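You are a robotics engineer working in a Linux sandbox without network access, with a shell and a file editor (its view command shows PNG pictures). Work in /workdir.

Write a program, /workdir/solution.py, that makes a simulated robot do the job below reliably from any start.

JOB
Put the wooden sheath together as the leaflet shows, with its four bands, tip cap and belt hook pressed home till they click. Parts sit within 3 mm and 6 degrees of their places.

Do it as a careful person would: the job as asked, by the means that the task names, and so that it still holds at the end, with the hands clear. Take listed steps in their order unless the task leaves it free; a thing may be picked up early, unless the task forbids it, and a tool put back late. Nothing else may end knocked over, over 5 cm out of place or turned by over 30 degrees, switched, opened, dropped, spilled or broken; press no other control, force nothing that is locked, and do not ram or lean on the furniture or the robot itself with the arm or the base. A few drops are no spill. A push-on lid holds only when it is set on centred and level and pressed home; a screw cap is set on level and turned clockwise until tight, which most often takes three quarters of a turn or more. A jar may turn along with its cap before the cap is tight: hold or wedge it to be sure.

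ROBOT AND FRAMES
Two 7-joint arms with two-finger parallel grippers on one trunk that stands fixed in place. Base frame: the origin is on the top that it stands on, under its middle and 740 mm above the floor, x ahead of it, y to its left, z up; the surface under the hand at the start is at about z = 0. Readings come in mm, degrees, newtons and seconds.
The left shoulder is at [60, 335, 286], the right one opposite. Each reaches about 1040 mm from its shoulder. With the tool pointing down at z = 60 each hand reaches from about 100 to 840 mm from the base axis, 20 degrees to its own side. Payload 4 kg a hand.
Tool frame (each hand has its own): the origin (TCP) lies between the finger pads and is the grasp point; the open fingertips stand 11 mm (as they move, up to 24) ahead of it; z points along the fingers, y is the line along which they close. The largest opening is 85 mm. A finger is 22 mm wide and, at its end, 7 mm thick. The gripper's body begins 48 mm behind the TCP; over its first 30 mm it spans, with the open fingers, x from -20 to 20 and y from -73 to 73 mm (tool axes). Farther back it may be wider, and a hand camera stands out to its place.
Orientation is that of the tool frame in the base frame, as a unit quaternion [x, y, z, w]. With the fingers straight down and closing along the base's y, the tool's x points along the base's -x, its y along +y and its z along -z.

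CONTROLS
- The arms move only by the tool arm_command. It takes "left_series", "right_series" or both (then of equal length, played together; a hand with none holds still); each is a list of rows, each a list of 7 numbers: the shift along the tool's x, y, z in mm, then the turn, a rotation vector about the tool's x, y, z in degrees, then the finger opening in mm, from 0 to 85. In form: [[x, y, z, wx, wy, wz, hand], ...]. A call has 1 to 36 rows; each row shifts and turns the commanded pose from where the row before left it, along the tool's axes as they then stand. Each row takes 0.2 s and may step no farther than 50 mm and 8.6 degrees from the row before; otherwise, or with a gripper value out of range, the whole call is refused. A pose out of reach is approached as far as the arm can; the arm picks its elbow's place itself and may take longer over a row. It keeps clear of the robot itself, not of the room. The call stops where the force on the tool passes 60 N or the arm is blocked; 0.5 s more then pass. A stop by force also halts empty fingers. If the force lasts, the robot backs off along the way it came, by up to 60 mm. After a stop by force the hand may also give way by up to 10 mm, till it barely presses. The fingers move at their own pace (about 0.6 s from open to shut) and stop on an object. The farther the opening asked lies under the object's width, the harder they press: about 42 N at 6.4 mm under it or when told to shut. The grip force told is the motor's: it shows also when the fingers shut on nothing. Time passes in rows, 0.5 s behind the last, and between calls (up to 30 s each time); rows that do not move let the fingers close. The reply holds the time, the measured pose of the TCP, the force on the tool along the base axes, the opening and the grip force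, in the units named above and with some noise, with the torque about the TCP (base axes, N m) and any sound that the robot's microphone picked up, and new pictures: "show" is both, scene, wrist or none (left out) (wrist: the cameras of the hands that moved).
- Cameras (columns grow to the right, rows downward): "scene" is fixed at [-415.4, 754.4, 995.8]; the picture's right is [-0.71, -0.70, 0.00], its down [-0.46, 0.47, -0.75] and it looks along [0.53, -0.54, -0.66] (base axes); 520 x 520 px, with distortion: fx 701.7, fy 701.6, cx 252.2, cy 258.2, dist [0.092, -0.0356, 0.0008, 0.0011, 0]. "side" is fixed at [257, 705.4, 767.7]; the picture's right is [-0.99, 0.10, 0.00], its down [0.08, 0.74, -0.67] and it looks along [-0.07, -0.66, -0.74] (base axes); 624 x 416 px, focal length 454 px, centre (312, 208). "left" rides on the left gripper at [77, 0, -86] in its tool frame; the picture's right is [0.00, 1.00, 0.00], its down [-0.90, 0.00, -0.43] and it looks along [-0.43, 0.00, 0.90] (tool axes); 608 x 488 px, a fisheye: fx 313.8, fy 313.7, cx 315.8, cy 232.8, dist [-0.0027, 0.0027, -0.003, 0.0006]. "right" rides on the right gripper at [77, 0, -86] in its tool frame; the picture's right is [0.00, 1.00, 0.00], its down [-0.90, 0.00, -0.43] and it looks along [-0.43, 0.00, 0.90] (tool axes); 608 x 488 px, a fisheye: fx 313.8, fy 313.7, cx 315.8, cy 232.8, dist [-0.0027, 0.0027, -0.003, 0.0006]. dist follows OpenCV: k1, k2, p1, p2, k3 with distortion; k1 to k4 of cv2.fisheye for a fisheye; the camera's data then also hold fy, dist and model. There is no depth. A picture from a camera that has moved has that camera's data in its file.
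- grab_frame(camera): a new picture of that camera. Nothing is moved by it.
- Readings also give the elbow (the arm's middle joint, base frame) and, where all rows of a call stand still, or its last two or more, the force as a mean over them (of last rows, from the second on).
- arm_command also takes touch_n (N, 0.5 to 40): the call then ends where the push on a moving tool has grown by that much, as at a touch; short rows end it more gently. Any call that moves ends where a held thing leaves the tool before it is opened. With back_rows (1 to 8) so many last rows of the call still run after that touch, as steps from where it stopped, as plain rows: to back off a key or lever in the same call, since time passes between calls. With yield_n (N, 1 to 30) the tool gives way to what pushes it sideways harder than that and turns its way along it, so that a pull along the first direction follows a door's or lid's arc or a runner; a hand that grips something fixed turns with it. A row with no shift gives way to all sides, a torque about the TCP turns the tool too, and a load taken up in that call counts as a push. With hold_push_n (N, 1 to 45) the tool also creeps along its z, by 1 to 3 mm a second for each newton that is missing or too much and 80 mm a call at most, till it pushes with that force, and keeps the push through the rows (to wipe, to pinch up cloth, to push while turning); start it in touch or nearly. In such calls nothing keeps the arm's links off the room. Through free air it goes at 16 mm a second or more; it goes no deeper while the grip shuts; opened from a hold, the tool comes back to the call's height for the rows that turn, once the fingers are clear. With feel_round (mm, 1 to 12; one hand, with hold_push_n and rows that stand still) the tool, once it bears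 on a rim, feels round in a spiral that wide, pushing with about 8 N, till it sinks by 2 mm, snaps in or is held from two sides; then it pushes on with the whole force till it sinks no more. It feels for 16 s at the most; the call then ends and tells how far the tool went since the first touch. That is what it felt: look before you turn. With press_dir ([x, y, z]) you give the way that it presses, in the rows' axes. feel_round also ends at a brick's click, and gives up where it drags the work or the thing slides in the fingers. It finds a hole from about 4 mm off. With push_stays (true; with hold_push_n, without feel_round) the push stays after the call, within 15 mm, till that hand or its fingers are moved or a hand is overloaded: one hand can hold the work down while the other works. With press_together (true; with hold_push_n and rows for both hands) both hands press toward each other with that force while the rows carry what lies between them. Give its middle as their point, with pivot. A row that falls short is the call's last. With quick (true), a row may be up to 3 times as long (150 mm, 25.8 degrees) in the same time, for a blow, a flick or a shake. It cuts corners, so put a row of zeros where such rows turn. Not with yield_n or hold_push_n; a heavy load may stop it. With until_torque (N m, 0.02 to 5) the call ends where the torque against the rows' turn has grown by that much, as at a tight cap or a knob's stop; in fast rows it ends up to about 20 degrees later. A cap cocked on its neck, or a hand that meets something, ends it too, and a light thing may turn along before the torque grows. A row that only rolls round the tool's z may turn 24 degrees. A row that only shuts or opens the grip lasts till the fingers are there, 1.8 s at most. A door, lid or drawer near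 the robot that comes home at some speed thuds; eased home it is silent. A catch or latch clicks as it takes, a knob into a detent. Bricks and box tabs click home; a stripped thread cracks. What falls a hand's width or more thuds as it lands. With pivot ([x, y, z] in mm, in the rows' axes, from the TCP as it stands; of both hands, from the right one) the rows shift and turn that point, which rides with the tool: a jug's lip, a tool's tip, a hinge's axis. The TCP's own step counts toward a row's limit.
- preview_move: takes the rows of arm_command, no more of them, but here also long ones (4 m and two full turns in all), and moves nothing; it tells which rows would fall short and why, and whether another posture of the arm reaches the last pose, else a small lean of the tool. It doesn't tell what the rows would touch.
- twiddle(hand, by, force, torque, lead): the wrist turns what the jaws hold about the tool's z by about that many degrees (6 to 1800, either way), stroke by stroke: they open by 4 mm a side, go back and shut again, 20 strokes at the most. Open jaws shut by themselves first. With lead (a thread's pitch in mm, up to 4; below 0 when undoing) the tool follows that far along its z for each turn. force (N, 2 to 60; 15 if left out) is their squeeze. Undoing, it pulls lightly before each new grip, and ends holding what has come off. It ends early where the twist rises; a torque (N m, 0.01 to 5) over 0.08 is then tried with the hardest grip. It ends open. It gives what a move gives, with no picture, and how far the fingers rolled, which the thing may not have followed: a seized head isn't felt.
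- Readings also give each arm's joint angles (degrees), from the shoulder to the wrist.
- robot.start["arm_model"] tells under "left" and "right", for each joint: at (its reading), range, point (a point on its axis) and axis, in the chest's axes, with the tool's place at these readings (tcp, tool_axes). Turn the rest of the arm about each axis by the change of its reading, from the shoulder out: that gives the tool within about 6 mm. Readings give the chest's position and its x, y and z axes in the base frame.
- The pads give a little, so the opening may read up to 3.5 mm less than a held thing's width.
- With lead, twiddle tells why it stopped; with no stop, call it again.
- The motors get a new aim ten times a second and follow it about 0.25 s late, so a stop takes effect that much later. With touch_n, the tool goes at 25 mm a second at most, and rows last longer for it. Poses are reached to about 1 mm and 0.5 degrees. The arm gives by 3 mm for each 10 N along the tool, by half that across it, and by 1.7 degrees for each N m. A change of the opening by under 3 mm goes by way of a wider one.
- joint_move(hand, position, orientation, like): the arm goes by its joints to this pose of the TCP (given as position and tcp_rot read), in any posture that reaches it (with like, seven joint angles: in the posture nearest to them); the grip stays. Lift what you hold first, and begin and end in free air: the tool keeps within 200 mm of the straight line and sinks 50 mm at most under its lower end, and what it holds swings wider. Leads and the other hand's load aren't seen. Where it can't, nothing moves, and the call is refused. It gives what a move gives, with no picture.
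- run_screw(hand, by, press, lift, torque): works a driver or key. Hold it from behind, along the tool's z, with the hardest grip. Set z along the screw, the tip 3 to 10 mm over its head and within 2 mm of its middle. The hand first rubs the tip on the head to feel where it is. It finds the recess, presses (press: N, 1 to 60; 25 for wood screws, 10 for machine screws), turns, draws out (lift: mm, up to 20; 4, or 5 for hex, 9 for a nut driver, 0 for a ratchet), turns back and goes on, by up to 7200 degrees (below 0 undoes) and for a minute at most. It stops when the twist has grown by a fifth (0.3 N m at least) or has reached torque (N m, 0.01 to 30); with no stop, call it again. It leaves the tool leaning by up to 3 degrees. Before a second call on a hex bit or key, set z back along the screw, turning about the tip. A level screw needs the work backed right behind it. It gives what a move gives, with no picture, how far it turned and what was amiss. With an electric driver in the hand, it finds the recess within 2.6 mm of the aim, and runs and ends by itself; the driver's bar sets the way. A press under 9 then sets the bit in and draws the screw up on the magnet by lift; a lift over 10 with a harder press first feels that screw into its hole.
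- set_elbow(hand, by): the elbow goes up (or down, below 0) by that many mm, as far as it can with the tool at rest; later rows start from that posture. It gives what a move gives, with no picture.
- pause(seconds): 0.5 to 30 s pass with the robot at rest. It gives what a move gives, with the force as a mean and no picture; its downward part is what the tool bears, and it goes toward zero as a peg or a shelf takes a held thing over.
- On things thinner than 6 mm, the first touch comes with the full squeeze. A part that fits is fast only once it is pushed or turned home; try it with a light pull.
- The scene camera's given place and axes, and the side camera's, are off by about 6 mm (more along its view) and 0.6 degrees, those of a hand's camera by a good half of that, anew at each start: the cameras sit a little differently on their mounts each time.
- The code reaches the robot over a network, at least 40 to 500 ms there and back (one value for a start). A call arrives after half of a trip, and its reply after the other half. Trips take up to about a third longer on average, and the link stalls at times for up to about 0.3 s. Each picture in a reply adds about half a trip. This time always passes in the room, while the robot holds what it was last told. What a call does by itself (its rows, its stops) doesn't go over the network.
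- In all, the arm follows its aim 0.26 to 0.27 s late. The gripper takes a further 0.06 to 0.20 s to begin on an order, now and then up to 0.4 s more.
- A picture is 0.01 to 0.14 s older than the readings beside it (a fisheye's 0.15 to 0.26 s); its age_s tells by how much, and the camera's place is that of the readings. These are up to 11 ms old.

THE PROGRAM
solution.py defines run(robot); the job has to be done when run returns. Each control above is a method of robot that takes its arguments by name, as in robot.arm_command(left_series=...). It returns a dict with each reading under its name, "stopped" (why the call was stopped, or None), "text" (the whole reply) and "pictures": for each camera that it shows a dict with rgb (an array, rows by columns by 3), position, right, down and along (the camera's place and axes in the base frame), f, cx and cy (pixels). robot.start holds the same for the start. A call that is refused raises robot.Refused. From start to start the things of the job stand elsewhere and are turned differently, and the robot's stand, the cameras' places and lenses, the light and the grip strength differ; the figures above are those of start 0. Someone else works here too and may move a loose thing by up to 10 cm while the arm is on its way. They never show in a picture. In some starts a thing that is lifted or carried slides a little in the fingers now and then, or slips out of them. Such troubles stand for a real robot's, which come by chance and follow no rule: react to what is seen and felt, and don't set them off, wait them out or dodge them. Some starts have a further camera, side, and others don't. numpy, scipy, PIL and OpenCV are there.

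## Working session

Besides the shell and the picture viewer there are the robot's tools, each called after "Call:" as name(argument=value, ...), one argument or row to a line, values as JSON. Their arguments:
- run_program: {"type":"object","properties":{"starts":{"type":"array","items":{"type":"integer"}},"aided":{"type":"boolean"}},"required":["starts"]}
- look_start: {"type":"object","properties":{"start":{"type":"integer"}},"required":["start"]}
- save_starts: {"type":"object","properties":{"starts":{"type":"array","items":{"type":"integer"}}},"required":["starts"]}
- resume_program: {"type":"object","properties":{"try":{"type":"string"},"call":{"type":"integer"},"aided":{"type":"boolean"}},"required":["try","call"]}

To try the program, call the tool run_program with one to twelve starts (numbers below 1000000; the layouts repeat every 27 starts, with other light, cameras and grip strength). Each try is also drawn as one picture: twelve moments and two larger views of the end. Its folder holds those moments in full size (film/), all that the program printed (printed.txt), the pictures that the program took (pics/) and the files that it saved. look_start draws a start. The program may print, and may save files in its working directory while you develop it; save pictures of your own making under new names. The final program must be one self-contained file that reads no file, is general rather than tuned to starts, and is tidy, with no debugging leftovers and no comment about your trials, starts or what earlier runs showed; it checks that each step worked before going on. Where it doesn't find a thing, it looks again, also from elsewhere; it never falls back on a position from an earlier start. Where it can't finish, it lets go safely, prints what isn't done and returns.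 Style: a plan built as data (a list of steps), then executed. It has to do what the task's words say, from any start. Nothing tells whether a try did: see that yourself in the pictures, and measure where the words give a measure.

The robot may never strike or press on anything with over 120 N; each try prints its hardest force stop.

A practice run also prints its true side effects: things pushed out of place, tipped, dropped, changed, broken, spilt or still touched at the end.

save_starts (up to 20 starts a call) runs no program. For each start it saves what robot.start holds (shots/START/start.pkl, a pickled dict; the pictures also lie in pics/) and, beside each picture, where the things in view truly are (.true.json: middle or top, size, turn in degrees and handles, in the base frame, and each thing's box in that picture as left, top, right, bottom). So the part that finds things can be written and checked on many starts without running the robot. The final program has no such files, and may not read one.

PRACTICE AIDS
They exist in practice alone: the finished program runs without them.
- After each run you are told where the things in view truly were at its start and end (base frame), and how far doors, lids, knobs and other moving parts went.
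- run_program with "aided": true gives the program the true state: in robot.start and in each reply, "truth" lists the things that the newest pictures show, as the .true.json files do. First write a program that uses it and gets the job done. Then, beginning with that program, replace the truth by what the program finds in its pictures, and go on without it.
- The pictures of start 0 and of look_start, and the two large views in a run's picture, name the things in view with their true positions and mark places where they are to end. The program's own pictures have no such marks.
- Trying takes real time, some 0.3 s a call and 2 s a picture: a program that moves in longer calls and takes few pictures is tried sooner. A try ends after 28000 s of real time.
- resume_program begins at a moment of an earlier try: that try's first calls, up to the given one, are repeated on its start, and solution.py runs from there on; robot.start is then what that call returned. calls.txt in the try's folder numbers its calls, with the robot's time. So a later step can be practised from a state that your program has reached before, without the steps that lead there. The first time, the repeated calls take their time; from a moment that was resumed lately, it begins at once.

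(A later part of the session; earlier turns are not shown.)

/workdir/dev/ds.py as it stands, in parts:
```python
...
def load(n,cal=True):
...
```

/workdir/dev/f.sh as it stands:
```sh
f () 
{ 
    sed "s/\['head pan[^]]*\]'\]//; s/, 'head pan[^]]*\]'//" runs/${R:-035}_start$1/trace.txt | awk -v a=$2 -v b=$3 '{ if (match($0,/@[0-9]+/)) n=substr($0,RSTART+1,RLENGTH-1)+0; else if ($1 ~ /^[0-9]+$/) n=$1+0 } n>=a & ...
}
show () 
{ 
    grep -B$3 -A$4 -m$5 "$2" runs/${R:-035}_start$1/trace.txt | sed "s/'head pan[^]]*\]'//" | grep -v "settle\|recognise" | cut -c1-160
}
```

```bash
cd /workdir && ls runs/035_start24 | head -50; ls runs/035_start24/pics | head -8; ls runs/035_start24/pics | wc -l; ls runs/035_start24/film; source dev/f.sh; for s in 18 24 20 6 0 3 16 1; do echo "-- $s"; show $s "== lay the front" 0 40 3 | grep -A12 "sink" | head -16; done
```

```text
calls.txt
film
film.png
fits.pkl
pics
printed.txt
solution.py
state_134.pkl
state_162.pkl
state_185.pkl
state_208.pkl
state_229.pkl
state_259.pkl
state_355.pkl
state_389.pkl
state_425.pkl
state_464.pkl
state_555.pkl
state_619.pkl
state_705.pkl
state_787.pkl
state_821.pkl
state_893.pkl
state_937.pkl
state_991.pkl
trace.txt
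views.pkl
000_left.json
000_left.png
000_right.json
000_right.png
000_scene.json
000_scene.png
000_side.json
000_side.png
214
00_0s.png
01_50s.png
02_102s.png
03_168s.png
04_270s.png
05_421s.png
06_580s.png
07_753s.png
08_931s.png
09_1149s.png
10_1421s.png
11_1730s.png
-- 18
  sink @348 
      349 l [230.9 -22.2  47.4] F [ 0.1 -0.4 -1.3] T [-2 -2  1] w 53.3 touch 
      352 l [229.2 -22.7  38.5] F [ 0.2  1.9 -0.8] T [-11  -3  -3] w 53.3 touch ['row 6 (left hand): force']
      358 l [231.1 -23.5  39.9] F [-0.6  0.5 -1.2] T [ 3 -1  4] w 53.3 touch ['row 6 (left hand): force']
      361 l [230.1 -23.2  34.4] F [-0.5  0.0  0.2] T [-30   2  -6] w 53.3 touch ['row 8 (left hand): force']
  let_go @361 left F [-0.5  0.0  0.2]
    fit#28 confirm sheath support 0.85 d [ 0.4 -0.5  0.0] [-0.0  0.0 -0.1] at [237.7 -69.1  14.7] -89.41 T [238 -69  20] -89 0
== slide band 1 on @364 t=561 cpu=67
  take @364 sheath left lean 0 w53 open 69 cost 0.0 at [229.9 -20.2  21.6] yaw 91
    fit#29 confirm sheath support 0.85 d [0.0 0.1 0.0] [-0.0  0.0 -0.0] at [237.8 -69.1  14.7] -89.41 T [238 -69  20] -89 0
      368 l [229.6 -21.3  37.2] F [ 0.2 -0.5 -0.3] T [1 1 2] w 69.6 touch 
      370 l [229.6 -19.1  23.3] F [0.4 0.4 0.2] T [ 3  0 -2] w 69.6 touch 
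  put_down @375 left lean -0 w53 open 69 cost 0.0 at [352.7 -31.0  21.6] yaw 90
-- 24
  sink @248 
      249 r [225.6  17.9  48.2] F [-0.1  0.5 -1.0] T [-2 -1 -1] w 49.3 touch 
      256 r [225.8  18.9  35.2] F [ 0.6 -0.8  1.9] T [6 7 0] w 49.3 touch 
  let_go @256 right F [ 0.6 -0.8  1.9]
    fit#22 confirm sheath support 0.93 d [ 0.4 -0.3  0.0] [-0.0 -0.0 -0.4] at [232.3   3.9  14.7] -91.26 T [233   4  20] -91 0
== slide band 1 on @259 t=391 cpu=49
  take @259 sheath right lean 0 w53 open 69 cost 0.0 at [226.2  53.0  21.6] yaw -91
    fit#23 confirm sheath support 0.96 d [-0.0 -0.0  0.0] [-0.0  0.0  0.0] at [232.3   3.9  14.7] -91.23 T [233   4  20] -91 0
      263 r [226.6  53.7  38.4] F [-0.9  0.4  0.0] T [ 2 -1  3] w 69.2 touch 
      265 r [226.1  53.6  23.4] F [ 0.0 -0.1  0.5] T [ 0  1 -2] w 69.2 touch 
  put_down @270 right lean -0 w53 open 69 cost 0.0 at [332.7 109.0  21.6] yaw -90
      273 r [330.8 107.9  25.6] F [ 0.2  1.3 -1.8] T [ 3  0 -1] w 53.0 touch 
      275 r [333.1 110.1  21.4] F [-0.7  0.0  2.3] T [-33  -8  -8] w 53.0 touch 
-- 20
  sink @249 
      250 l [362.0 -80.6  48.7] F [ 0.4  0.5 -1.2] T [-1 -6  0] w 49.1 touch 
      254 l [360.6 -80.6  35.0] F [1.1 0.0 1.9] T [  7 -17   2] w 49.1 touch 
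  let_go @254 left F [1.1 0.0 1.9]
    fit#22 confirm sheath support 0.92 d [0.1 0.1 0.0] [-0.0 -0.0  0.0] at [374.4 -73.2  14.7] 0.11 T [375 -73  20] 0 0
== slide band 1 on @257 t=358 cpu=49
  take @257 sheath left lean -0 w53 open 69 cost 0.0 at [325.4 -80.6  21.6] yaw -180
    fit#23 confirm sheath support 0.92 d [0.0 0.1 0.0] [-0.0  0.0  0.0] at [374.4 -73.1  14.7] 0.13 T [375 -73  20] 0 0
      261 l [326.0 -79.1  36.8] F [-0.4  0.6  0.6] T [-1  0  1] w 69.5 touch 
      263 l [324.9 -80.4  23.1] F [ 0.6 -0.4  0.1] T [-1 -1 -1] w 69.5 touch 
  put_down @267 left lean -0 w53 open 69 cost 0.4 at [ 470.1 -188.5   21.6] yaw -110
      271 l [ 470.1 -187.3   25.9] F [-0.3  0.7 -2.3] T [-8  3 -1] w 53.0 touch 
      273 l [ 470.4 -188.9   21.9] F [-0.4 -0.4 -1.1] T [ 3 -7 -6] w 53.0 touch 
-- 6
  sink @325 
      326 l [644.8 118.0  46.0] F [-0.8  0.0 -1.4] T [ 1  1 -5] w 49.0 touch 
      331 l [643.7 117.2  34.7] F [ 0.5 -0.4  0.1] T [ -1 -11  -1] w 49.0 touch 
  let_go @331 left F [ 0.5 -0.4  0.1]
    fit#24 confirm sheath support 0.94 d [0.9 0.4 0.0] [-0.0  0.0 -0.3] at [629.4 109.8  14.7] -179.04 T [630 109  20] -179 0
== slide band 1 on @334 t=500 cpu=60
  take @334 sheath left lean -0 w53 open 69 cost 0.0 at [678.2 117.9  21.6] yaw -179
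    fit#25 confirm sheath support 0.76 d [-0.0  0.1  0.0] [-0.0  0.0 -0.0] at [629.4 109.6  14.7] -179.04 T [630 109  20] -179 0
      338 l [679.0 117.3  38.2] F [-0.4 -0.3  0.6] T [ 0 -3  0] w 69.2 touch 
      340 l [678.8 118.3  22.1] F [-0.7 -0.7  1.3] T [-1  2  0] w 69.2 touch 
  put_down @345 left lean -0 w53 open 69 cost 0.0 at [575.6  73.0  21.6] yaw 100
      348 l [575.4  72.9  26.2] F [ 0.1 -1.9 -2.8] T [-6  3 -3] w 53.2 touch 
      350 l [575.8  72.8  21.6] F [1.1 0.2 1.6] T [-18 -22  -1] w 53.2 touch 
-- 0
  sink @317 
      318 r [210.9 104.5  48.5] F [-0.6  0.2 -2.2] T [-3  2  2] w 49.2 touch 
      323 r [211.3 104.1  35.4] F [1.2 0.8 2.1] T [ 21 -19  -3] w 49.2 touch 
  let_go @323 right F [1.2 0.8 2.1]
    fit#25 confirm sheath support 0.93 d [-0.2  0.4  0.0] [-0.0  0.0  0.2] at [213.7  88.6  14.7] -109.05 T [214  88  20] -109 0
== slide band 1 on @326 t=546 cpu=74
  take @326 sheath right lean -0 w53 open 69 cost 0.0 at [222.8 137.2  21.6] yaw -109
    fit#26 confirm sheath support 0.83 d [-0.0  0.1  0.0] [-0.0  0.0 -0.0] at [213.8  88.5  14.7] -109.06 T [214  88  20] -109 0
      330 r [222.5 136.9  38.3] F [-0.8  0.1  1.4] T [-3  0  4] w 69.3 touch 
      332 r [223.5 137.4  22.2] F [-0.6  0.8  0.2] T [ 2 -1  1] w 69.3 touch 
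  put_down @336 right lean -0 w53 open 69 cost 0.0 at [352.7 109.0  21.6] yaw -90
      339 r [353.1 110.3  26.0] F [ 0.2 -1.1 -2.3] T [ 5 -3  0] w 53.2 touch 
      341 r [352.7 109.4  22.2] F [-0.5  0.7 -3.2] T [-3  3 -2] w 53.2 touch 
-- 3
  sink @259 
      260 r [224.6 103.6  50.5] F [ 0.0 -0.6 -0.3] T [ 3  1 -1] w 49.1 touch 
      270 r [224.9 104.2  49.1] F [ 0.4 -0.7  1.2] T [-1  1  4] w 49.1 touch ['row 3 (right hand): force']
      280 r [225.7 104.1  48.9] F [-0.6 -0.2  0.1] T [ 2  3 -2] w 49.1 touch ['row 3 (right hand): force']
      289 r [222.8 103.9  49.0] F [-0.3 -0.5  1.7] T [12 -1 -3] w 49.1 touch ['row 4 (right hand): force']
      298 r [225.3 102.1  49.0] F [-1.3  0.3  1.1] T [0 3 0] w 49.1 touch ['row 3 (right hand): force']
      307 r [224.4 104.2  49.1] F [ 0.4 -0.5  0.4] T [ 5 -2  0] w 49.1 touch ['row 3 (right hand): force']
      315 r [223.1 102.8  48.9] F [0.3 0.1 1.3] T [ 2 -1  0] w 49.1 touch ['row 3 (right hand): force']
      325 r [224.4 102.4  49.0] F [0.0 0.0 1.4] T [-4  2  2] w 49.1 touch ['row 3 (right hand): force']
      326 r [226.0  98.4  40.2] F [-0.5 -0.8  5.8] T [-12  -5   3] w 49.1  ['the right tool went since the first touch: [1.7, -4.0, -8.4]', 'row 3 (right hand):
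  TROUBLE the front did not go in @327
  free_hands @327 
  put_down @330 right lean 15 w49 open 65 cost 0.3 at [325.1  80.7  26.0] yaw -92
--
  sink @357 
      358 r [225.6  97.9  48.2] F [ 0.0  0.0 -0.9] T [-4 -1 -1] w 49.3 touch 
-- 16
  sink @289 
      290 r [681.2  83.0  49.6] F [-0.6 -1.0 -0.3] T [ 1  4 -2] w 49.4 touch 
      293 r [681.4  83.0  37.8] F [-1.0 -0.4  0.6] T [ 7  8 -1] w 49.4 touch 
  let_go @293 right F [-1.0 -0.4  0.6]
    fit#22 confirm sheath support 0.91 d [-0.1  0.5 -0.0] [ 0.0 -0.0  0.2] at [671.8  75.1  14.7] -178.61 T [672  75  20] -179 0
== slide band 1 on @296 t=410 cpu=60
  take @296 sheath right lean -30 w53 open 69 cost 0.5 at [713.5  83.3  24.4] yaw -179
    fit#23 confirm sheath support 0.88 d [-0.0 -0.1 -0.0] [-0.0 -0.0  0.2] at [671.8  75.1  14.7] -178.40 T [672  75  20] -179 0
      300 r [713.0  84.1  39.7] F [0.2 0.1 0.1] T [ 1 -1  0] w 68.9 touch 
      302 r [714.4  83.5  25.8] F [-0.6  0.7 -0.2] T [-1  2  1] w 68.9 touch 
  put_down @308 right lean -30 w53 open 69 cost 0.5 at [505.6 220.0  24.4] yaw -80
      313 r [505.7 222.6  28.7] F [ 0.5 -0.1 -1.8] T [0 1 3] w 53.3 touch 
      315 r [505.4 220.4  24.9] F [ 1.0 -0.1  1.0] T [-7 -1  2] w 53.3 touch 
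-- 1
  sink @288 
      289 r [638.8  80.2  49.1] F [ 0.0  0.5 -1.4] T [-1  1 -2] w 49.3 touch 
      296 r [637.2  80.6  37.3] F [-1.1 -0.3 -0.7] T [-6 -4 -1] w 49.3 touch 
  let_go @296 right F [-1.1 -0.3 -0.7]
    fit#22 confirm sheath support 0.89 d [ 0.0 -0.5  0.0] [-0.0  0.0 -0.0] at [627.1  73.3  14.7] 179.88 T [627  73  20] 180 0
== slide band 1 on @299 t=488 cpu=64
  take @299 sheath left lean -0 w53 open 69 cost 0.3 at [676.1  80.5  21.6] yaw 180
    fit#23 confirm sheath support 0.67 d [-0.0 -0.3  0.0] [-0.0  0.0 -0.2] at [627.1  73.6  14.7] 179.63 T [627  73  20] 180 0
      307 l [677.7  82.8  38.0] F [ 0.0  0.2 -0.1] T [-3 -3  0] w 69.2 touch 
      309 l [676.2  80.2  23.8] F [-0.1  0.0  0.1] T [ 2 -1 -2] w 69.2 touch 
  put_down @314 left lean -0 w53 open 69 cost 0.3 at [567.2  31.0  21.6] yaw 90
      317 l [565.3  33.0  25.8] F [ 0.0 -0.4 -2.5] T [-3  0  3] w 53.2 touch 
      320 l [566.6  29.6  21.9] F [ 0.1 -0.7  0.9] T [-20  11   5] w 53.2 touch 
```

```bash
cd /workdir && python -c "
import json,glob
f=sorted(glob.glob('shots/0/pics/*scene*true.json'))[0]
d=json.load(open(f))
for t in (d if isinstance(d,list) else d['things']): print(t)
"; ls runs/035_start24/pics | grep -c true; ls runs | tail -30
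```

```text
{'name': 'sheath back', 'centre': [226.0, 129.0, 6.0], 'size': [11.0, 73.0, 342.0], 'yaw': -103.0, 'tilt': 90, 'foot_top_z': [0.0, 11.0], 'box': [163, 297, 312, 407]}
{'name': 'carved sheath front', 'centre': [353.0, 75.0, 9.0], 'size': [342.0, 73.0, 18.0], 'yaw': -89.0, 'tilt': 0, 'foot_top_z': [0.0, 19.0], 'box': [143, 257, 283, 353]}
{'name': 'sheath peg', 'centre': [38.0, 203.0, 8.0], 'size': [6.0, 6.0, 16.0], 'yaw': -44.0, 'tilt': 0, 'foot_top_z': [0.0, 16.0], 'box': [290, 422, 293, 431]}
{'name': 'sheath peg', 'centre': [145.0, 79.0, 8.0], 'size': [6.0, 6.0, 16.0], 'yaw': -145.0, 'tilt': 0, 'foot_top_z': [0.0, 16.0], 'box': [292, 349, 296, 357]}
{'name': 'sheath peg', 'centre': [244.0, 305.0, 3.0], 'size': [6.0, 6.0, 16.0], 'yaw': -151.0, 'tilt': 90, 'foot_top_z': [-1.0, 7.0], 'box': [164, 389, 170, 398]}
{'name': 'sheath peg', 'centre': [215.0, 176.0, 19.0], 'size': [6.0, 6.0, 16.0], 'yaw': 76.0, 'tilt': 0, 'foot_top_z': [11.0, 27.0]}
{'name': 'brass band', 'centre': [380.0, -199.0, 16.0], 'size': [32.0, 58.0, 15.0], 'yaw': 70.0, 'tilt': 90, 'foot_top_z': [0.0, 32.0], 'box': [291, 216, 308, 242]}
{'name': 'brass band', 'centre': [229.0, -82.0, 15.0], 'size': [30.0, 53.0, 15.0], 'yaw': -101.0, 'tilt': 90, 'foot_top_z': [0.0, 30.0], 'box': [306, 274, 328, 300]}
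{'name': 'brass band', 'centre': [100.0, -129.0, 14.0], 'size': [28.0, 48.0, 15.0], 'yaw': -100.0, 'tilt': 90, 'foot_top_z': [0.0, 28.0], 'box': [371, 294, 393, 319]}
{'name': 'brass band', 'centre': [269.0, -124.0, 13.0], 'size': [26.0, 43.0, 15.0], 'yaw': -116.0, 'tilt': 90, 'foot_top_z': [0.0, 27.0], 'box': [304, 260, 326, 278]}
{'name': 'brass tip cap', 'centre': [188.0, -330.0, 12.0], 'size': [25.0, 36.0, 35.0], 'yaw': 101.0, 'tilt': 90, 'foot_top_z': [0.0, 25.0], 'box': [394, 234, 413, 252]}
{'name': 'belt hook', 'centre': [436.0, 366.0, 14.0], 'size': [51.0, 18.0, 27.0], 'yaw': 112.0, 'tilt': 0, 'foot_top_z': [0.0, 27.0], 'box': [62, 337, 86, 360]}
{'name': 'sheath leaflet', 'centre': [564.0, 93.0, 133.0], 'size': [420.0, 193.0, 265.0], 'yaw': -81.0, 'tilt': 0, 'foot_top_z': [0.0, 265.0], 'box': [28, 101, 239, 333]}
0
031_start6
031_start8
031_start9
032_start15
033_start0
033_start11
033_start14
033_start15
033_start16
033_start2
033_start20
033_start26
033_start3
033_start7
033_start8
033_start9
034_start0
034_start16
035_start0
035_start1
035_start14
035_start16
035_start18
035_start2
035_start20
035_start24
035_start25
035_start3
035_start6
035_start7
```

```bash
cd /workdir && for s in 18 24 20 6 0 3 16 1; do echo "-- $s"; grep -h "heard: snap\|heard: pop\|^== press band 1\|  shove" runs/035_start$s/trace.txt | grep -v "== press" | sed "s/'row.*//" | awk '/shove/{last=$0; next} {sub(/^ +/,""); print $0, " | ", substr(last,9,60)}' | cut -c1-170; done
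```

```text
-- 18
474 r [352.4  -2.6  24.6] F [ 0.7 -1.2  0.3] T [-10  -2  -7] w 57.5 touch ['heard: snap',   |  @470 6 from [82.9  0.1 13.5]
475 r [351.6  -2.8  24.8] F [ 0.0 -0.1  0.1] T [ 0  2 -2] w 69.7  ['heard: pop']  |  @470 6 from [82.9  0.1 13.5]
517 r [352.7   1.7  24.3] F [ 0.3 -1.4  0.8] T [ 3 -6 -9] w 57.6 touch ['heard: snap',   |  @515 9 from [85.7 -0.4 14.1]
518 r [352.0   1.3  24.1] F [ 0.3 -0.2  0.1] T [-1 -3  1] w 70.1  ['heard: pop']  |  @515 9 from [85.7 -0.4 14.1]
557 r [353.0  -1.7  26.0] F [ 1.1 -1.4 -3.0] T [18 -2 -8] w 58.1 touch ['heard: snap',   |  @555 6 from [79.6  0.3 13.7]
558 r [351.7  -1.8  25.9] F [ 0.3 -0.2 -0.4] T [ 0  0 -2] w 70.2  ['heard: pop']  |  @555 6 from [79.6  0.3 13.7]
596 r [351.4  -3.6  24.2] F [ 0.5 -1.6 -0.1] T [ 7 -5 -1] w 57.5 touch ['heard: snap',   |  @593 6 from [78.2  0.5 14.3]
597 r [350.1  -3.6  23.5] F [-0.1 -0.2  0.1] T [ 0 -2  2] w 70.0  ['heard: pop']  |  @593 6 from [78.2  0.5 14.3]
635 r [352.8  -4.3  24.8] F [-0.3 -0.4  2.1] T [2 0 2] w 57.6  ['heard: snap']  |  @593 6 from [78.2  0.5 14.3]
638 r [352.2  -4.3  25.0] F [ 0.4 -0.2  0.7] T [-2  3  0] w 57.6  ['heard: pop']  |  @636 6 from [78.0  0.0 13.9]
679 r [353.3  -1.0  24.2] F [ 0.8 -1.2  0.1] T [10 -1 -1] w 57.7 touch ['heard: snap',   |  @676 6 from [79.2 -0.4 14.2]
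680 r [353.0  -0.8  24.9] F [-0.1 -0.2 -0.1] T [1 2 0] w 69.6  ['heard: pop']  |  @676 6 from [79.2 -0.4 14.2]
703 l [350.5  40.9  26.0] F [ 0.7 -0.1  0.6] T [ 2 -2  7] w 57.2  ['heard: snap']  |  @676 6 from [79.2 -0.4 14.2]
841 r [352.8 -67.0  70.5] F [-0.5 -0.6 -0.1] T [ 5 -2  5] w 53.2 touch ['heard: snap',   |  @839 6 from [146.0   0.4  12.0]
919 r [ 348.1 -133.1   71.2] F [ 0.9 -0.6  0.5] T [-12  -1   6] w 47.8 touch ['heard: snap',   |  @915 6 from [211.9   0.7  11.6]
973 r [ 350.8 -187.6   71.4] F [-0.6 -0.8  0.4] T [-4  2  2] w 42.9 touch ['heard: snap',   |  @970 6 from [270.8  -0.8  12.6]
1044 r [ 352.1 -228.7   68.2] F [-0.1  0.3 -2.2] T [-39   9  -1] w 35.6 touch ['heard: snap',   |  @1040 6 from [319.3   1.3   9.4]
1079 l [349.4  65.3  58.4] F [-0.6  1.2  0.8] T [-28   4   0] w 17.9 touch ['heard: snap',   |  @1040 6 from [319.3   1.3   9.4]
-- 24
384 r [334.7 138.4  24.7] F [-0.1 -1.2 -1.1] T [  7   3 -10] w 58.0 touch ['heard: snap',   |  @381 9 from [77.1  1.1 13.4]
386 l [335.1 180.9  26.0] F [-0.4 -0.1 -0.2] T [11  0  0] w 57.3 touch ['heard: pop']  |  @381 9 from [77.1  1.1 13.4]
420 r [334.7 136.1  26.1] F [ 2.5 -1.0 -2.4] T [ 22   1 -31] w 58.1 touch ['heard: snap',   |  @418 6 from [80.6 -0.0 13.9]
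421 r [333.7 136.2  26.5] F [ 0.6  0.1 -0.2] T [-1  1  3] w 70.0  ['heard: pop']  |  @418 6 from [80.6 -0.0 13.9]
459 r [336.0 136.3  25.1] F [-0.9 -1.7  0.3] T [31  1 -1] w 57.5 touch ['heard: snap',   |  @456 6 from [80.1  0.6 14.0]
460 r [336.4 136.0  25.5] F [ 0.0 -0.0 -0.1] T [-1  0  0] w 69.6  ['heard: pop']  |  @456 6 from [80.1  0.6 14.0]
816 r [334.1 134.4  24.8] F [-0.3  0.3  1.1] T [3 0 2] w 57.6 touch ['heard: snap',   |  @814 6 from [81.1 -0.8 13.7]
888 r [331.9  69.6  70.7] F [-0.5 -0.6 -0.4] T [ 2 -1  1] w 53.3 touch ['heard: snap',   |  @885 6 from [146.9  -0.4  12.1]
986 r [332.5   3.4  71.8] F [0.0 0.0 1.6] T [-6  1 -9] w 48.0 touch ['heard: snap',   |  @983 6 from [213.6   0.3  11.8]
1036 r [331.1 -55.2  72.8] F [-0.4 -1.2  0.6] T [2 0 5] w 42.7 touch ['heard: snap',   |  @1034 6 from [270.1  -0.0  10.7]
-- 20
612 l [ 462.4 -214.1   24.3] F [0.0 0.3 1.9] T [-5  2 -2] w 57.7 touch ['heard: snap',   |  @610 9 from [81.2 -0.2 13.3]
614 r [ 447.2 -254.9   27.0] F [ 0.6 -1.6  1.1] T [-13  11  -4] w 57.5 touch ['heard: pop']  |  @610 9 from [81.2 -0.2 13.3]
615 r [ 446.9 -254.5   27.2] F [ 0.7 -0.1  0.2] T [-11   5  -2] w 57.5 touch ['heard: snap',   |  @610 9 from [81.2 -0.2 13.3]
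688 l [ 484.5 -155.3   72.7] F [1.6 0.7 0.5] T [-11   4   9] w 53.1 touch ['heard: snap',   |  @685 6 from [146.8   0.3  14.8]
761 l [508.7 -91.9  71.7] F [1.0 0.3 0.8] T [ 0 -2  4] w 48.1 touch ['heard: snap',   |  @758 6 from [212.8   0.1  11.9]
835 l [530.3 -36.9  73.3] F [-0.1  1.6  0.5] T [  2  -5 -15] w 42.6 touch ['heard: snap',   |  @832 6 from [270.6   0.4  11.3]
926 l [547.1  -7.7  67.3] F [ 0.5  0.9 -1.4] T [10 -8  0] w 35.6 touch ['heard: snap',   |  @924 6 from [319.2   0.7   8.7]
957 r [ 440.0 -284.6   60.6] F [ 0.0 -1.1  0.2] T [26 -9 10] w 17.8 touch ['heard: snap',   |  @924 6 from [319.2   0.7   8.7]
-- 6
434 l [582.1  42.2  24.3] F [0.4 1.1 0.5] T [-2 -2 -9] w 57.5 touch ['heard: snap',   |  @432 6 from [82.3  0.6 13.4]
436 r [587.5   3.8  27.2] F [ 1.0  0.1 -2.3] T [-9 -1  1] w 57.2 touch ['heard: pop']  |  @432 6 from [82.3  0.6 13.4]
477 l [581.0  45.2  25.3] F [ 1.7  0.3 -1.5] T [-3 -1  1] w 57.5 touch ['heard: snap',   |  @474 6 from [77.6 -0.3 13.8]
555 l [568.1 110.2  69.3] F [ 0.1  0.4 -1.4] T [5 0 0] w 53.3 touch ['heard: snap',   |  @553 6 from [147.3  -0.5  12.5]
636 l [556.1 173.6  70.1] F [0.5 1.7 0.2] T [18  0 22] w 48.1 touch ['heard: snap',   |  @634 6 from [209.9   0.4  11.7]
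720 l [545.4 230.1  71.7] F [0.1 0.5 0.7] T [ 6 -1 -1] w 42.9 touch ['heard: snap',   |  @718 6 from [270.5   0.1  10.9]
799 l [534.7 286.7  72.0] F [-0.4  0.8 -1.2] T [-5 -3  9] w 35.5 touch ['heard: snap',   |  @795 6 from [318.6   0.5  10.3]
830 r [589.8 -15.8  60.1] F [-0.6  1.0  0.1] T [-20  -9   1] w 18.4 touch ['heard: snap',   |  @795 6 from [318.6   0.5  10.3]
-- 0
418 r [352.8 136.9  23.4] F [0.1 0.9 0.2] T [8 2 0] w 57.6 touch ['heard: snap',   |  @416 9 from [79.7  0.9 13.2]
484 r [354.1  71.9  68.5] F [ 0.2 -0.4  0.0] T [0 1 2] w 53.0 touch ['heard: snap',   |  @481 6 from [146.8   0.1  12.2]
556 r [350.9   6.4  71.9] F [-0.2 -1.2  0.7] T [0 0 1] w 47.9 touch ['heard: snap',   |  @553 6 from [212.1  -0.0  12.2]
606 r [350.8 -53.2  65.1] F [ 0.7 -0.9 -0.5] T [-19   8   1] w 42.7 touch ['heard: snap',   |  @603 6 from [272.8  -0.4  11.5]
737 r [349.2 -92.9  28.6] F [ 0.0 -2.1 -0.6] T [-13   2   9] w 35.5 touch ['heard: snap',   |  @735 6 from [319.2   0.5  10.8]
773 l [348.4 209.5  58.0] F [-0.9 -0.8 -0.1] T [26  0  7] w 18.1 touch ['heard: snap',   |  @735 6 from [319.2   0.5  10.8]
-- 3
458 r [372.1 236.6  24.7] F [-1.4 -1.2  1.1] T [ 3 -7  0] w 57.8 touch ['heard: snap',   |  @455 6 from [82.8 -0.3 13.6]
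527 r [372.5 172.1  68.4] F [ 1.1 -0.8 -0.3] T [ 3  2 -8] w 53.2 touch ['heard: snap',   |  @524 6 from [148.9  -0.2  12.6]
616 r [373.4 109.2  71.4] F [-0.1 -0.7  0.5] T [-9  1  3] w 47.9 touch ['heard: snap',   |  @614 6 from [212.2   0.3  12.1]
719 r [373.7  49.9  72.9] F [ 0.4 -1.9 -1.4] T [-21  -5  -2] w 42.8 touch ['heard: snap',   |  @717 6 from [272.4   0.0  11.9]
920 r [ 374.0 -187.1   28.2] F [-0.2 -0.8 -0.3] T [-8 -5  5] w 35.7 touch ['heard: snap',   |  @918 6 from [314.4   1.0  10.9]
946 r [373.0 111.4  58.0] F [ 0.1 -0.4  3.2] T [-17   0  -1] w 18.1 touch ['heard: snap']  |  @918 6 from [314.4   1.0  10.9]
-- 16
407 r [501.6 254.4  24.9] F [-0.6 -1.4 -0.1] T [ 2  5 -1] w 57.9 touch ['heard: snap',   |  @404 6 from [80.5  0.2 13.1]
467 r [513.5 190.5  71.2] F [-0.3 -1.2 -0.6] T [-1  4  3] w 53.1 touch ['heard: snap',   |  @464 6 from [146.7  -0.3  12.4]
527 r [523.4 126.3  69.8] F [-1.0 -0.7  0.7] T [-14   2  15] w 47.7 touch ['heard: snap',   |  @525 6 from [212.2   0.3  12.0]
590 r [529.2  66.9  72.7] F [ 0.2 -2.0  0.3] T [-5 -2  3] w 42.8 touch ['heard: snap',   |  @588 6 from [271.6   0.4  11.9]
660 r [541.1  27.5  69.0] F [ 0.7 -0.7 -1.5] T [-16   3 -10] w 35.6 touch ['heard: snap',   |  @658 6 from [318.5   0.2   9.8]
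692 l [490.8 317.0  57.3] F [-0.2  0.0 -0.2] T [-18  -2  -3] w 18.1 touch ['heard: snap',   |  @658 6 from [318.5   0.2   9.8]
-- 1
412 l [569.2  -1.5  24.6] F [ 0.5  0.3 -2.0] T [-9 -1  8] w 57.5 touch ['heard: snap',   |  @408 6 from [86.1  0.4 13.7]
471 l [571.0  66.3  67.4] F [ 0.1  1.5 -1.1] T [ 0 -1  1] w 53.3 touch ['heard: snap',   |  @468 6 from [146.7   0.4  12.0]
593 l [570.7 132.0  70.9] F [-1.3  1.7 -0.1] T [10  1  0] w 48.0 touch ['heard: snap',   |  @590 6 from [211.4   0.4  12.5]
656 l [570.7 190.3  71.5] F [ 0.4  1.0 -0.4] T [19  9  0] w 42.7 touch ['heard: snap',   |  @653 6 from [269.8  -0.6  12.8]
740 l [569.3 246.7  70.4] F [ 0.4  1.2 -1.4] T [15  1  1] w 35.8 touch ['heard: snap',   |  @736 6 from [319.1   0.2   9.5]
775 l [567.6 -54.7  58.7] F [ 0.0 -1.3  0.7] T [26  6  2] w 18.1 touch ['heard: snap',   |  @736 6 from [319.1   0.2   9.5]
```

```bash
cd /workdir && source dev/f.sh; cat runs/035_start2/printed.txt | cut -c1-200; f 2 270 420 | grep -v "settle\|touch *$" | head -60; cat runs/035_start7/printed.txt | cut -c1-200|head -4; head -30 runs/035_start7/trace.txt | cut -c1-200
```

```text
slide band 1 on: the right arm was stopped on its way
slide band 1 on: <lambda>() takes 2 positional arguments but 3 were given
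slide band 1 on: <lambda>() takes 2 positional arguments but 3 were given
slide band 1 on: <lambda>() takes 2 positional arguments but 3 were given
slide band 1 on: <lambda>() takes 2 positional arguments but 3 were given
slide band 1 on: <lambda>() takes 2 positional arguments but 3 were given
slide band 1 on: <lambda>() takes 2 positional arguments but 3 were given
slide band 1 on: <lambda>() takes 2 positional arguments but 3 were given
slide band 1 on <lambda>() takes 2 positional arguments but 3 were given ABORT
cpu 192 heard thud@293
  let_go @274 left F [-1.0 -0.3  0.6]
    fit#22 confirm sheath support 0.85 d [1.4 0.8 0.0] [-0.0  0.0 -0.1] at [230.1 141.4  14.7] -88.71 T [230 140  20] -89 0
== slide band 1 on @277 t=455 cpu=52
  take @277 sheath right lean 0 w53 open 69 cost 0.3 at [221.8 190.2  21.6] yaw -89
    fit#23 confirm sheath support 0.82 d [ 0.0 -0.1  0.0] [-0.0  0.0  0.0] at [230.0 141.3  14.7] -88.67 T [230 140  20] -89 0
  put_down @291 right lean -0 w53 open 69 cost 0.3 at [352.7 129.0  21.6] yaw -90
      293 r [353.1 128.0  66.4] F [ 0.7 -0.4 -0.5] T [ 0  0 -2] w 0.0  ['heard: thud', 'row 9 (right hand): the held thing left the tool']
  TROUBLE the right arm was stopped on its way @293
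  free_hands @293 
== slide band 1 on @298 t=491 cpu=53
  take_stock @304 ['sheath']
    fit#24 find_halves sheath support 0.45 d [-3.6  3.0  0.0] [-0.0  0.0  0.0] at [320.9  97.6  14.7] -83.97 T [323 102   6] -31 90
  take_stock @338 ['sheath']
    fit#25 find_halves sheath support 0.40 d [-1.2 -1.6  0.0] [-0.0 -0.0  0.1] at [320.6  94.7  14.7] -83.91 T [323 102   6] -31 90
  TROUBLE <lambda>() takes 2 positional arguments but 3 were given @365
Traceback (most recent call last):
  File "solution.py", line 2316, in act
    try: f(b)
         ~^^^
  File "solution.py", line 1972, in thread
    holder = find_holder(bench)
  File "solution.py", line 1859, in find_holder
    locate(bench, body)
    ~~~~~~^^^^^^^^^^^^^
  File "solution.py", line 1411, in locate
    take_stock(bench, sweep(bench, table_spots(bench) + (70, -90), lean=15), (0.0, 16.0, 29.0))
    ~~~~~~~~~~^^^^^^^^^^^^^^^^^^^^^^^^^^^^^^^^^^^^^^^^^^^^^^^^^^^^^^^^^^^^^^^^^^^^^^^^^^^^^^^^^
  File "solution.py", line 2241, in g
    _log(f'  {name} @{_N[0]}', tell(*a, **k)); return f(*a, **k)
                               ~~~~^^^^^^^^^
TypeError: <lambda>() takes 2 positional arguments but 3 were given

  free_hands @365 
== slide band 1 on @369 t=587 cpu=60
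  take_stock @376 ['sheath']
    fit#26 find_halves sheath support 0.46 d [-3.1  2.8  0.0] [-0.0  0.0  0.1] at [320.8 101.1  14.7] -83.94 T [323 102   6] -31 90
  take_stock @409 ['sheath']
    fit#27 find_halves sheath support 0.38 d [-1.7 -1.7  0.0] [-0.0  0.0 -0.1] at [320.5  95.1  14.7] -84.08 T [323 102   6] -31 90
look the table over: the right hand found no way to its waiting place
look the table over: the right hand found no way to its waiting place
look the table over: the right hand found no way to its waiting place
look the table over: the right hand found no way to its waiting place
== find the leaflet @0 t=0 cpu=2
== look the table over @0 t=0 cpu=4
    calibrate left 5 139 [1.0 0.1 0.8] [-1.3 -6.4 -2.6]
    calibrate right 5 164 [-2.6  1.6  0.7] [-2.6  0.6 -4.8]
    fit#0 survey leaflet support 0.56 d [-1.5  1.4  0.0] [-0.0  0.0 -0.5] at [455.8 -10.6 132.5] -99.23 T [482 -14 133] -99 0
  take_stock @76 ['back', 'front', 'belt hook', 'peg', 'peg', 'peg', 'peg', 'band 1', 'band 2', 'band 3', 'band 4', 'tip cap', 'plate']
    fit#1 find_halves back support 0.97 d [-2.2 -2.3  0.0] [0.0 0.0 1.1] at [173.3 -81.9   5.5] -90.89 T [174 -82   6] -106 90
    fit#2 find_halves front support 0.77 d [ 0.5 -2.2 -0.0] [ 0.0 -0.0  1.0] at [173.3 -84.5   9.2] -90.97 T [174 -82   6] -106 90
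    fit#3 find_halves back support 0.77 d [-6.1  2.1  0.0] [-0.0  0.0 -1.6] at [ 268.8 -117.5    5.5] -89.62 T [ 269 -122    9] -90 0
    fit#4 find_halves front support 0.94 d [-2.6  2.0  0.0] [-0.0 -0.0 -1.7] at [ 268.8 -121.0    9.2] -89.66 T [ 269 -122    9] -90 0
    fit#5 find_plate plate support 0.32 d [ 0.5 -0.1  0.0] [ 0.0  0.0 -0.1] at [223.0 189.9  11.0] -0.07 T [260 241   8] 22 0
  TROUBLE the right hand found no way to its waiting place @93
  free_hands @93 
== look the table over @97 t=162 cpu=27
  TROUBLE the right hand found no way to its waiting place @99
  free_hands @99 
== look the table over @103 t=196 cpu=54
  TROUBLE the right hand found no way to its waiting place @105
  free_hands @105 
  start_afresh @109 
== look the table over @109 t=232 cpu=83
  TROUBLE the right hand found no way to its waiting place @111
  free_hands @111 
== look the table over @115 t=265 cpu=110
  TROUBLE the right hand found no way to its waiting place @117
  free_hands @117 
== look the table over @121 t=298 cpu=136
  TROUBLE the right hand found no way to its waiting place @123
  free_hands @123 
  start_afresh @127 
```

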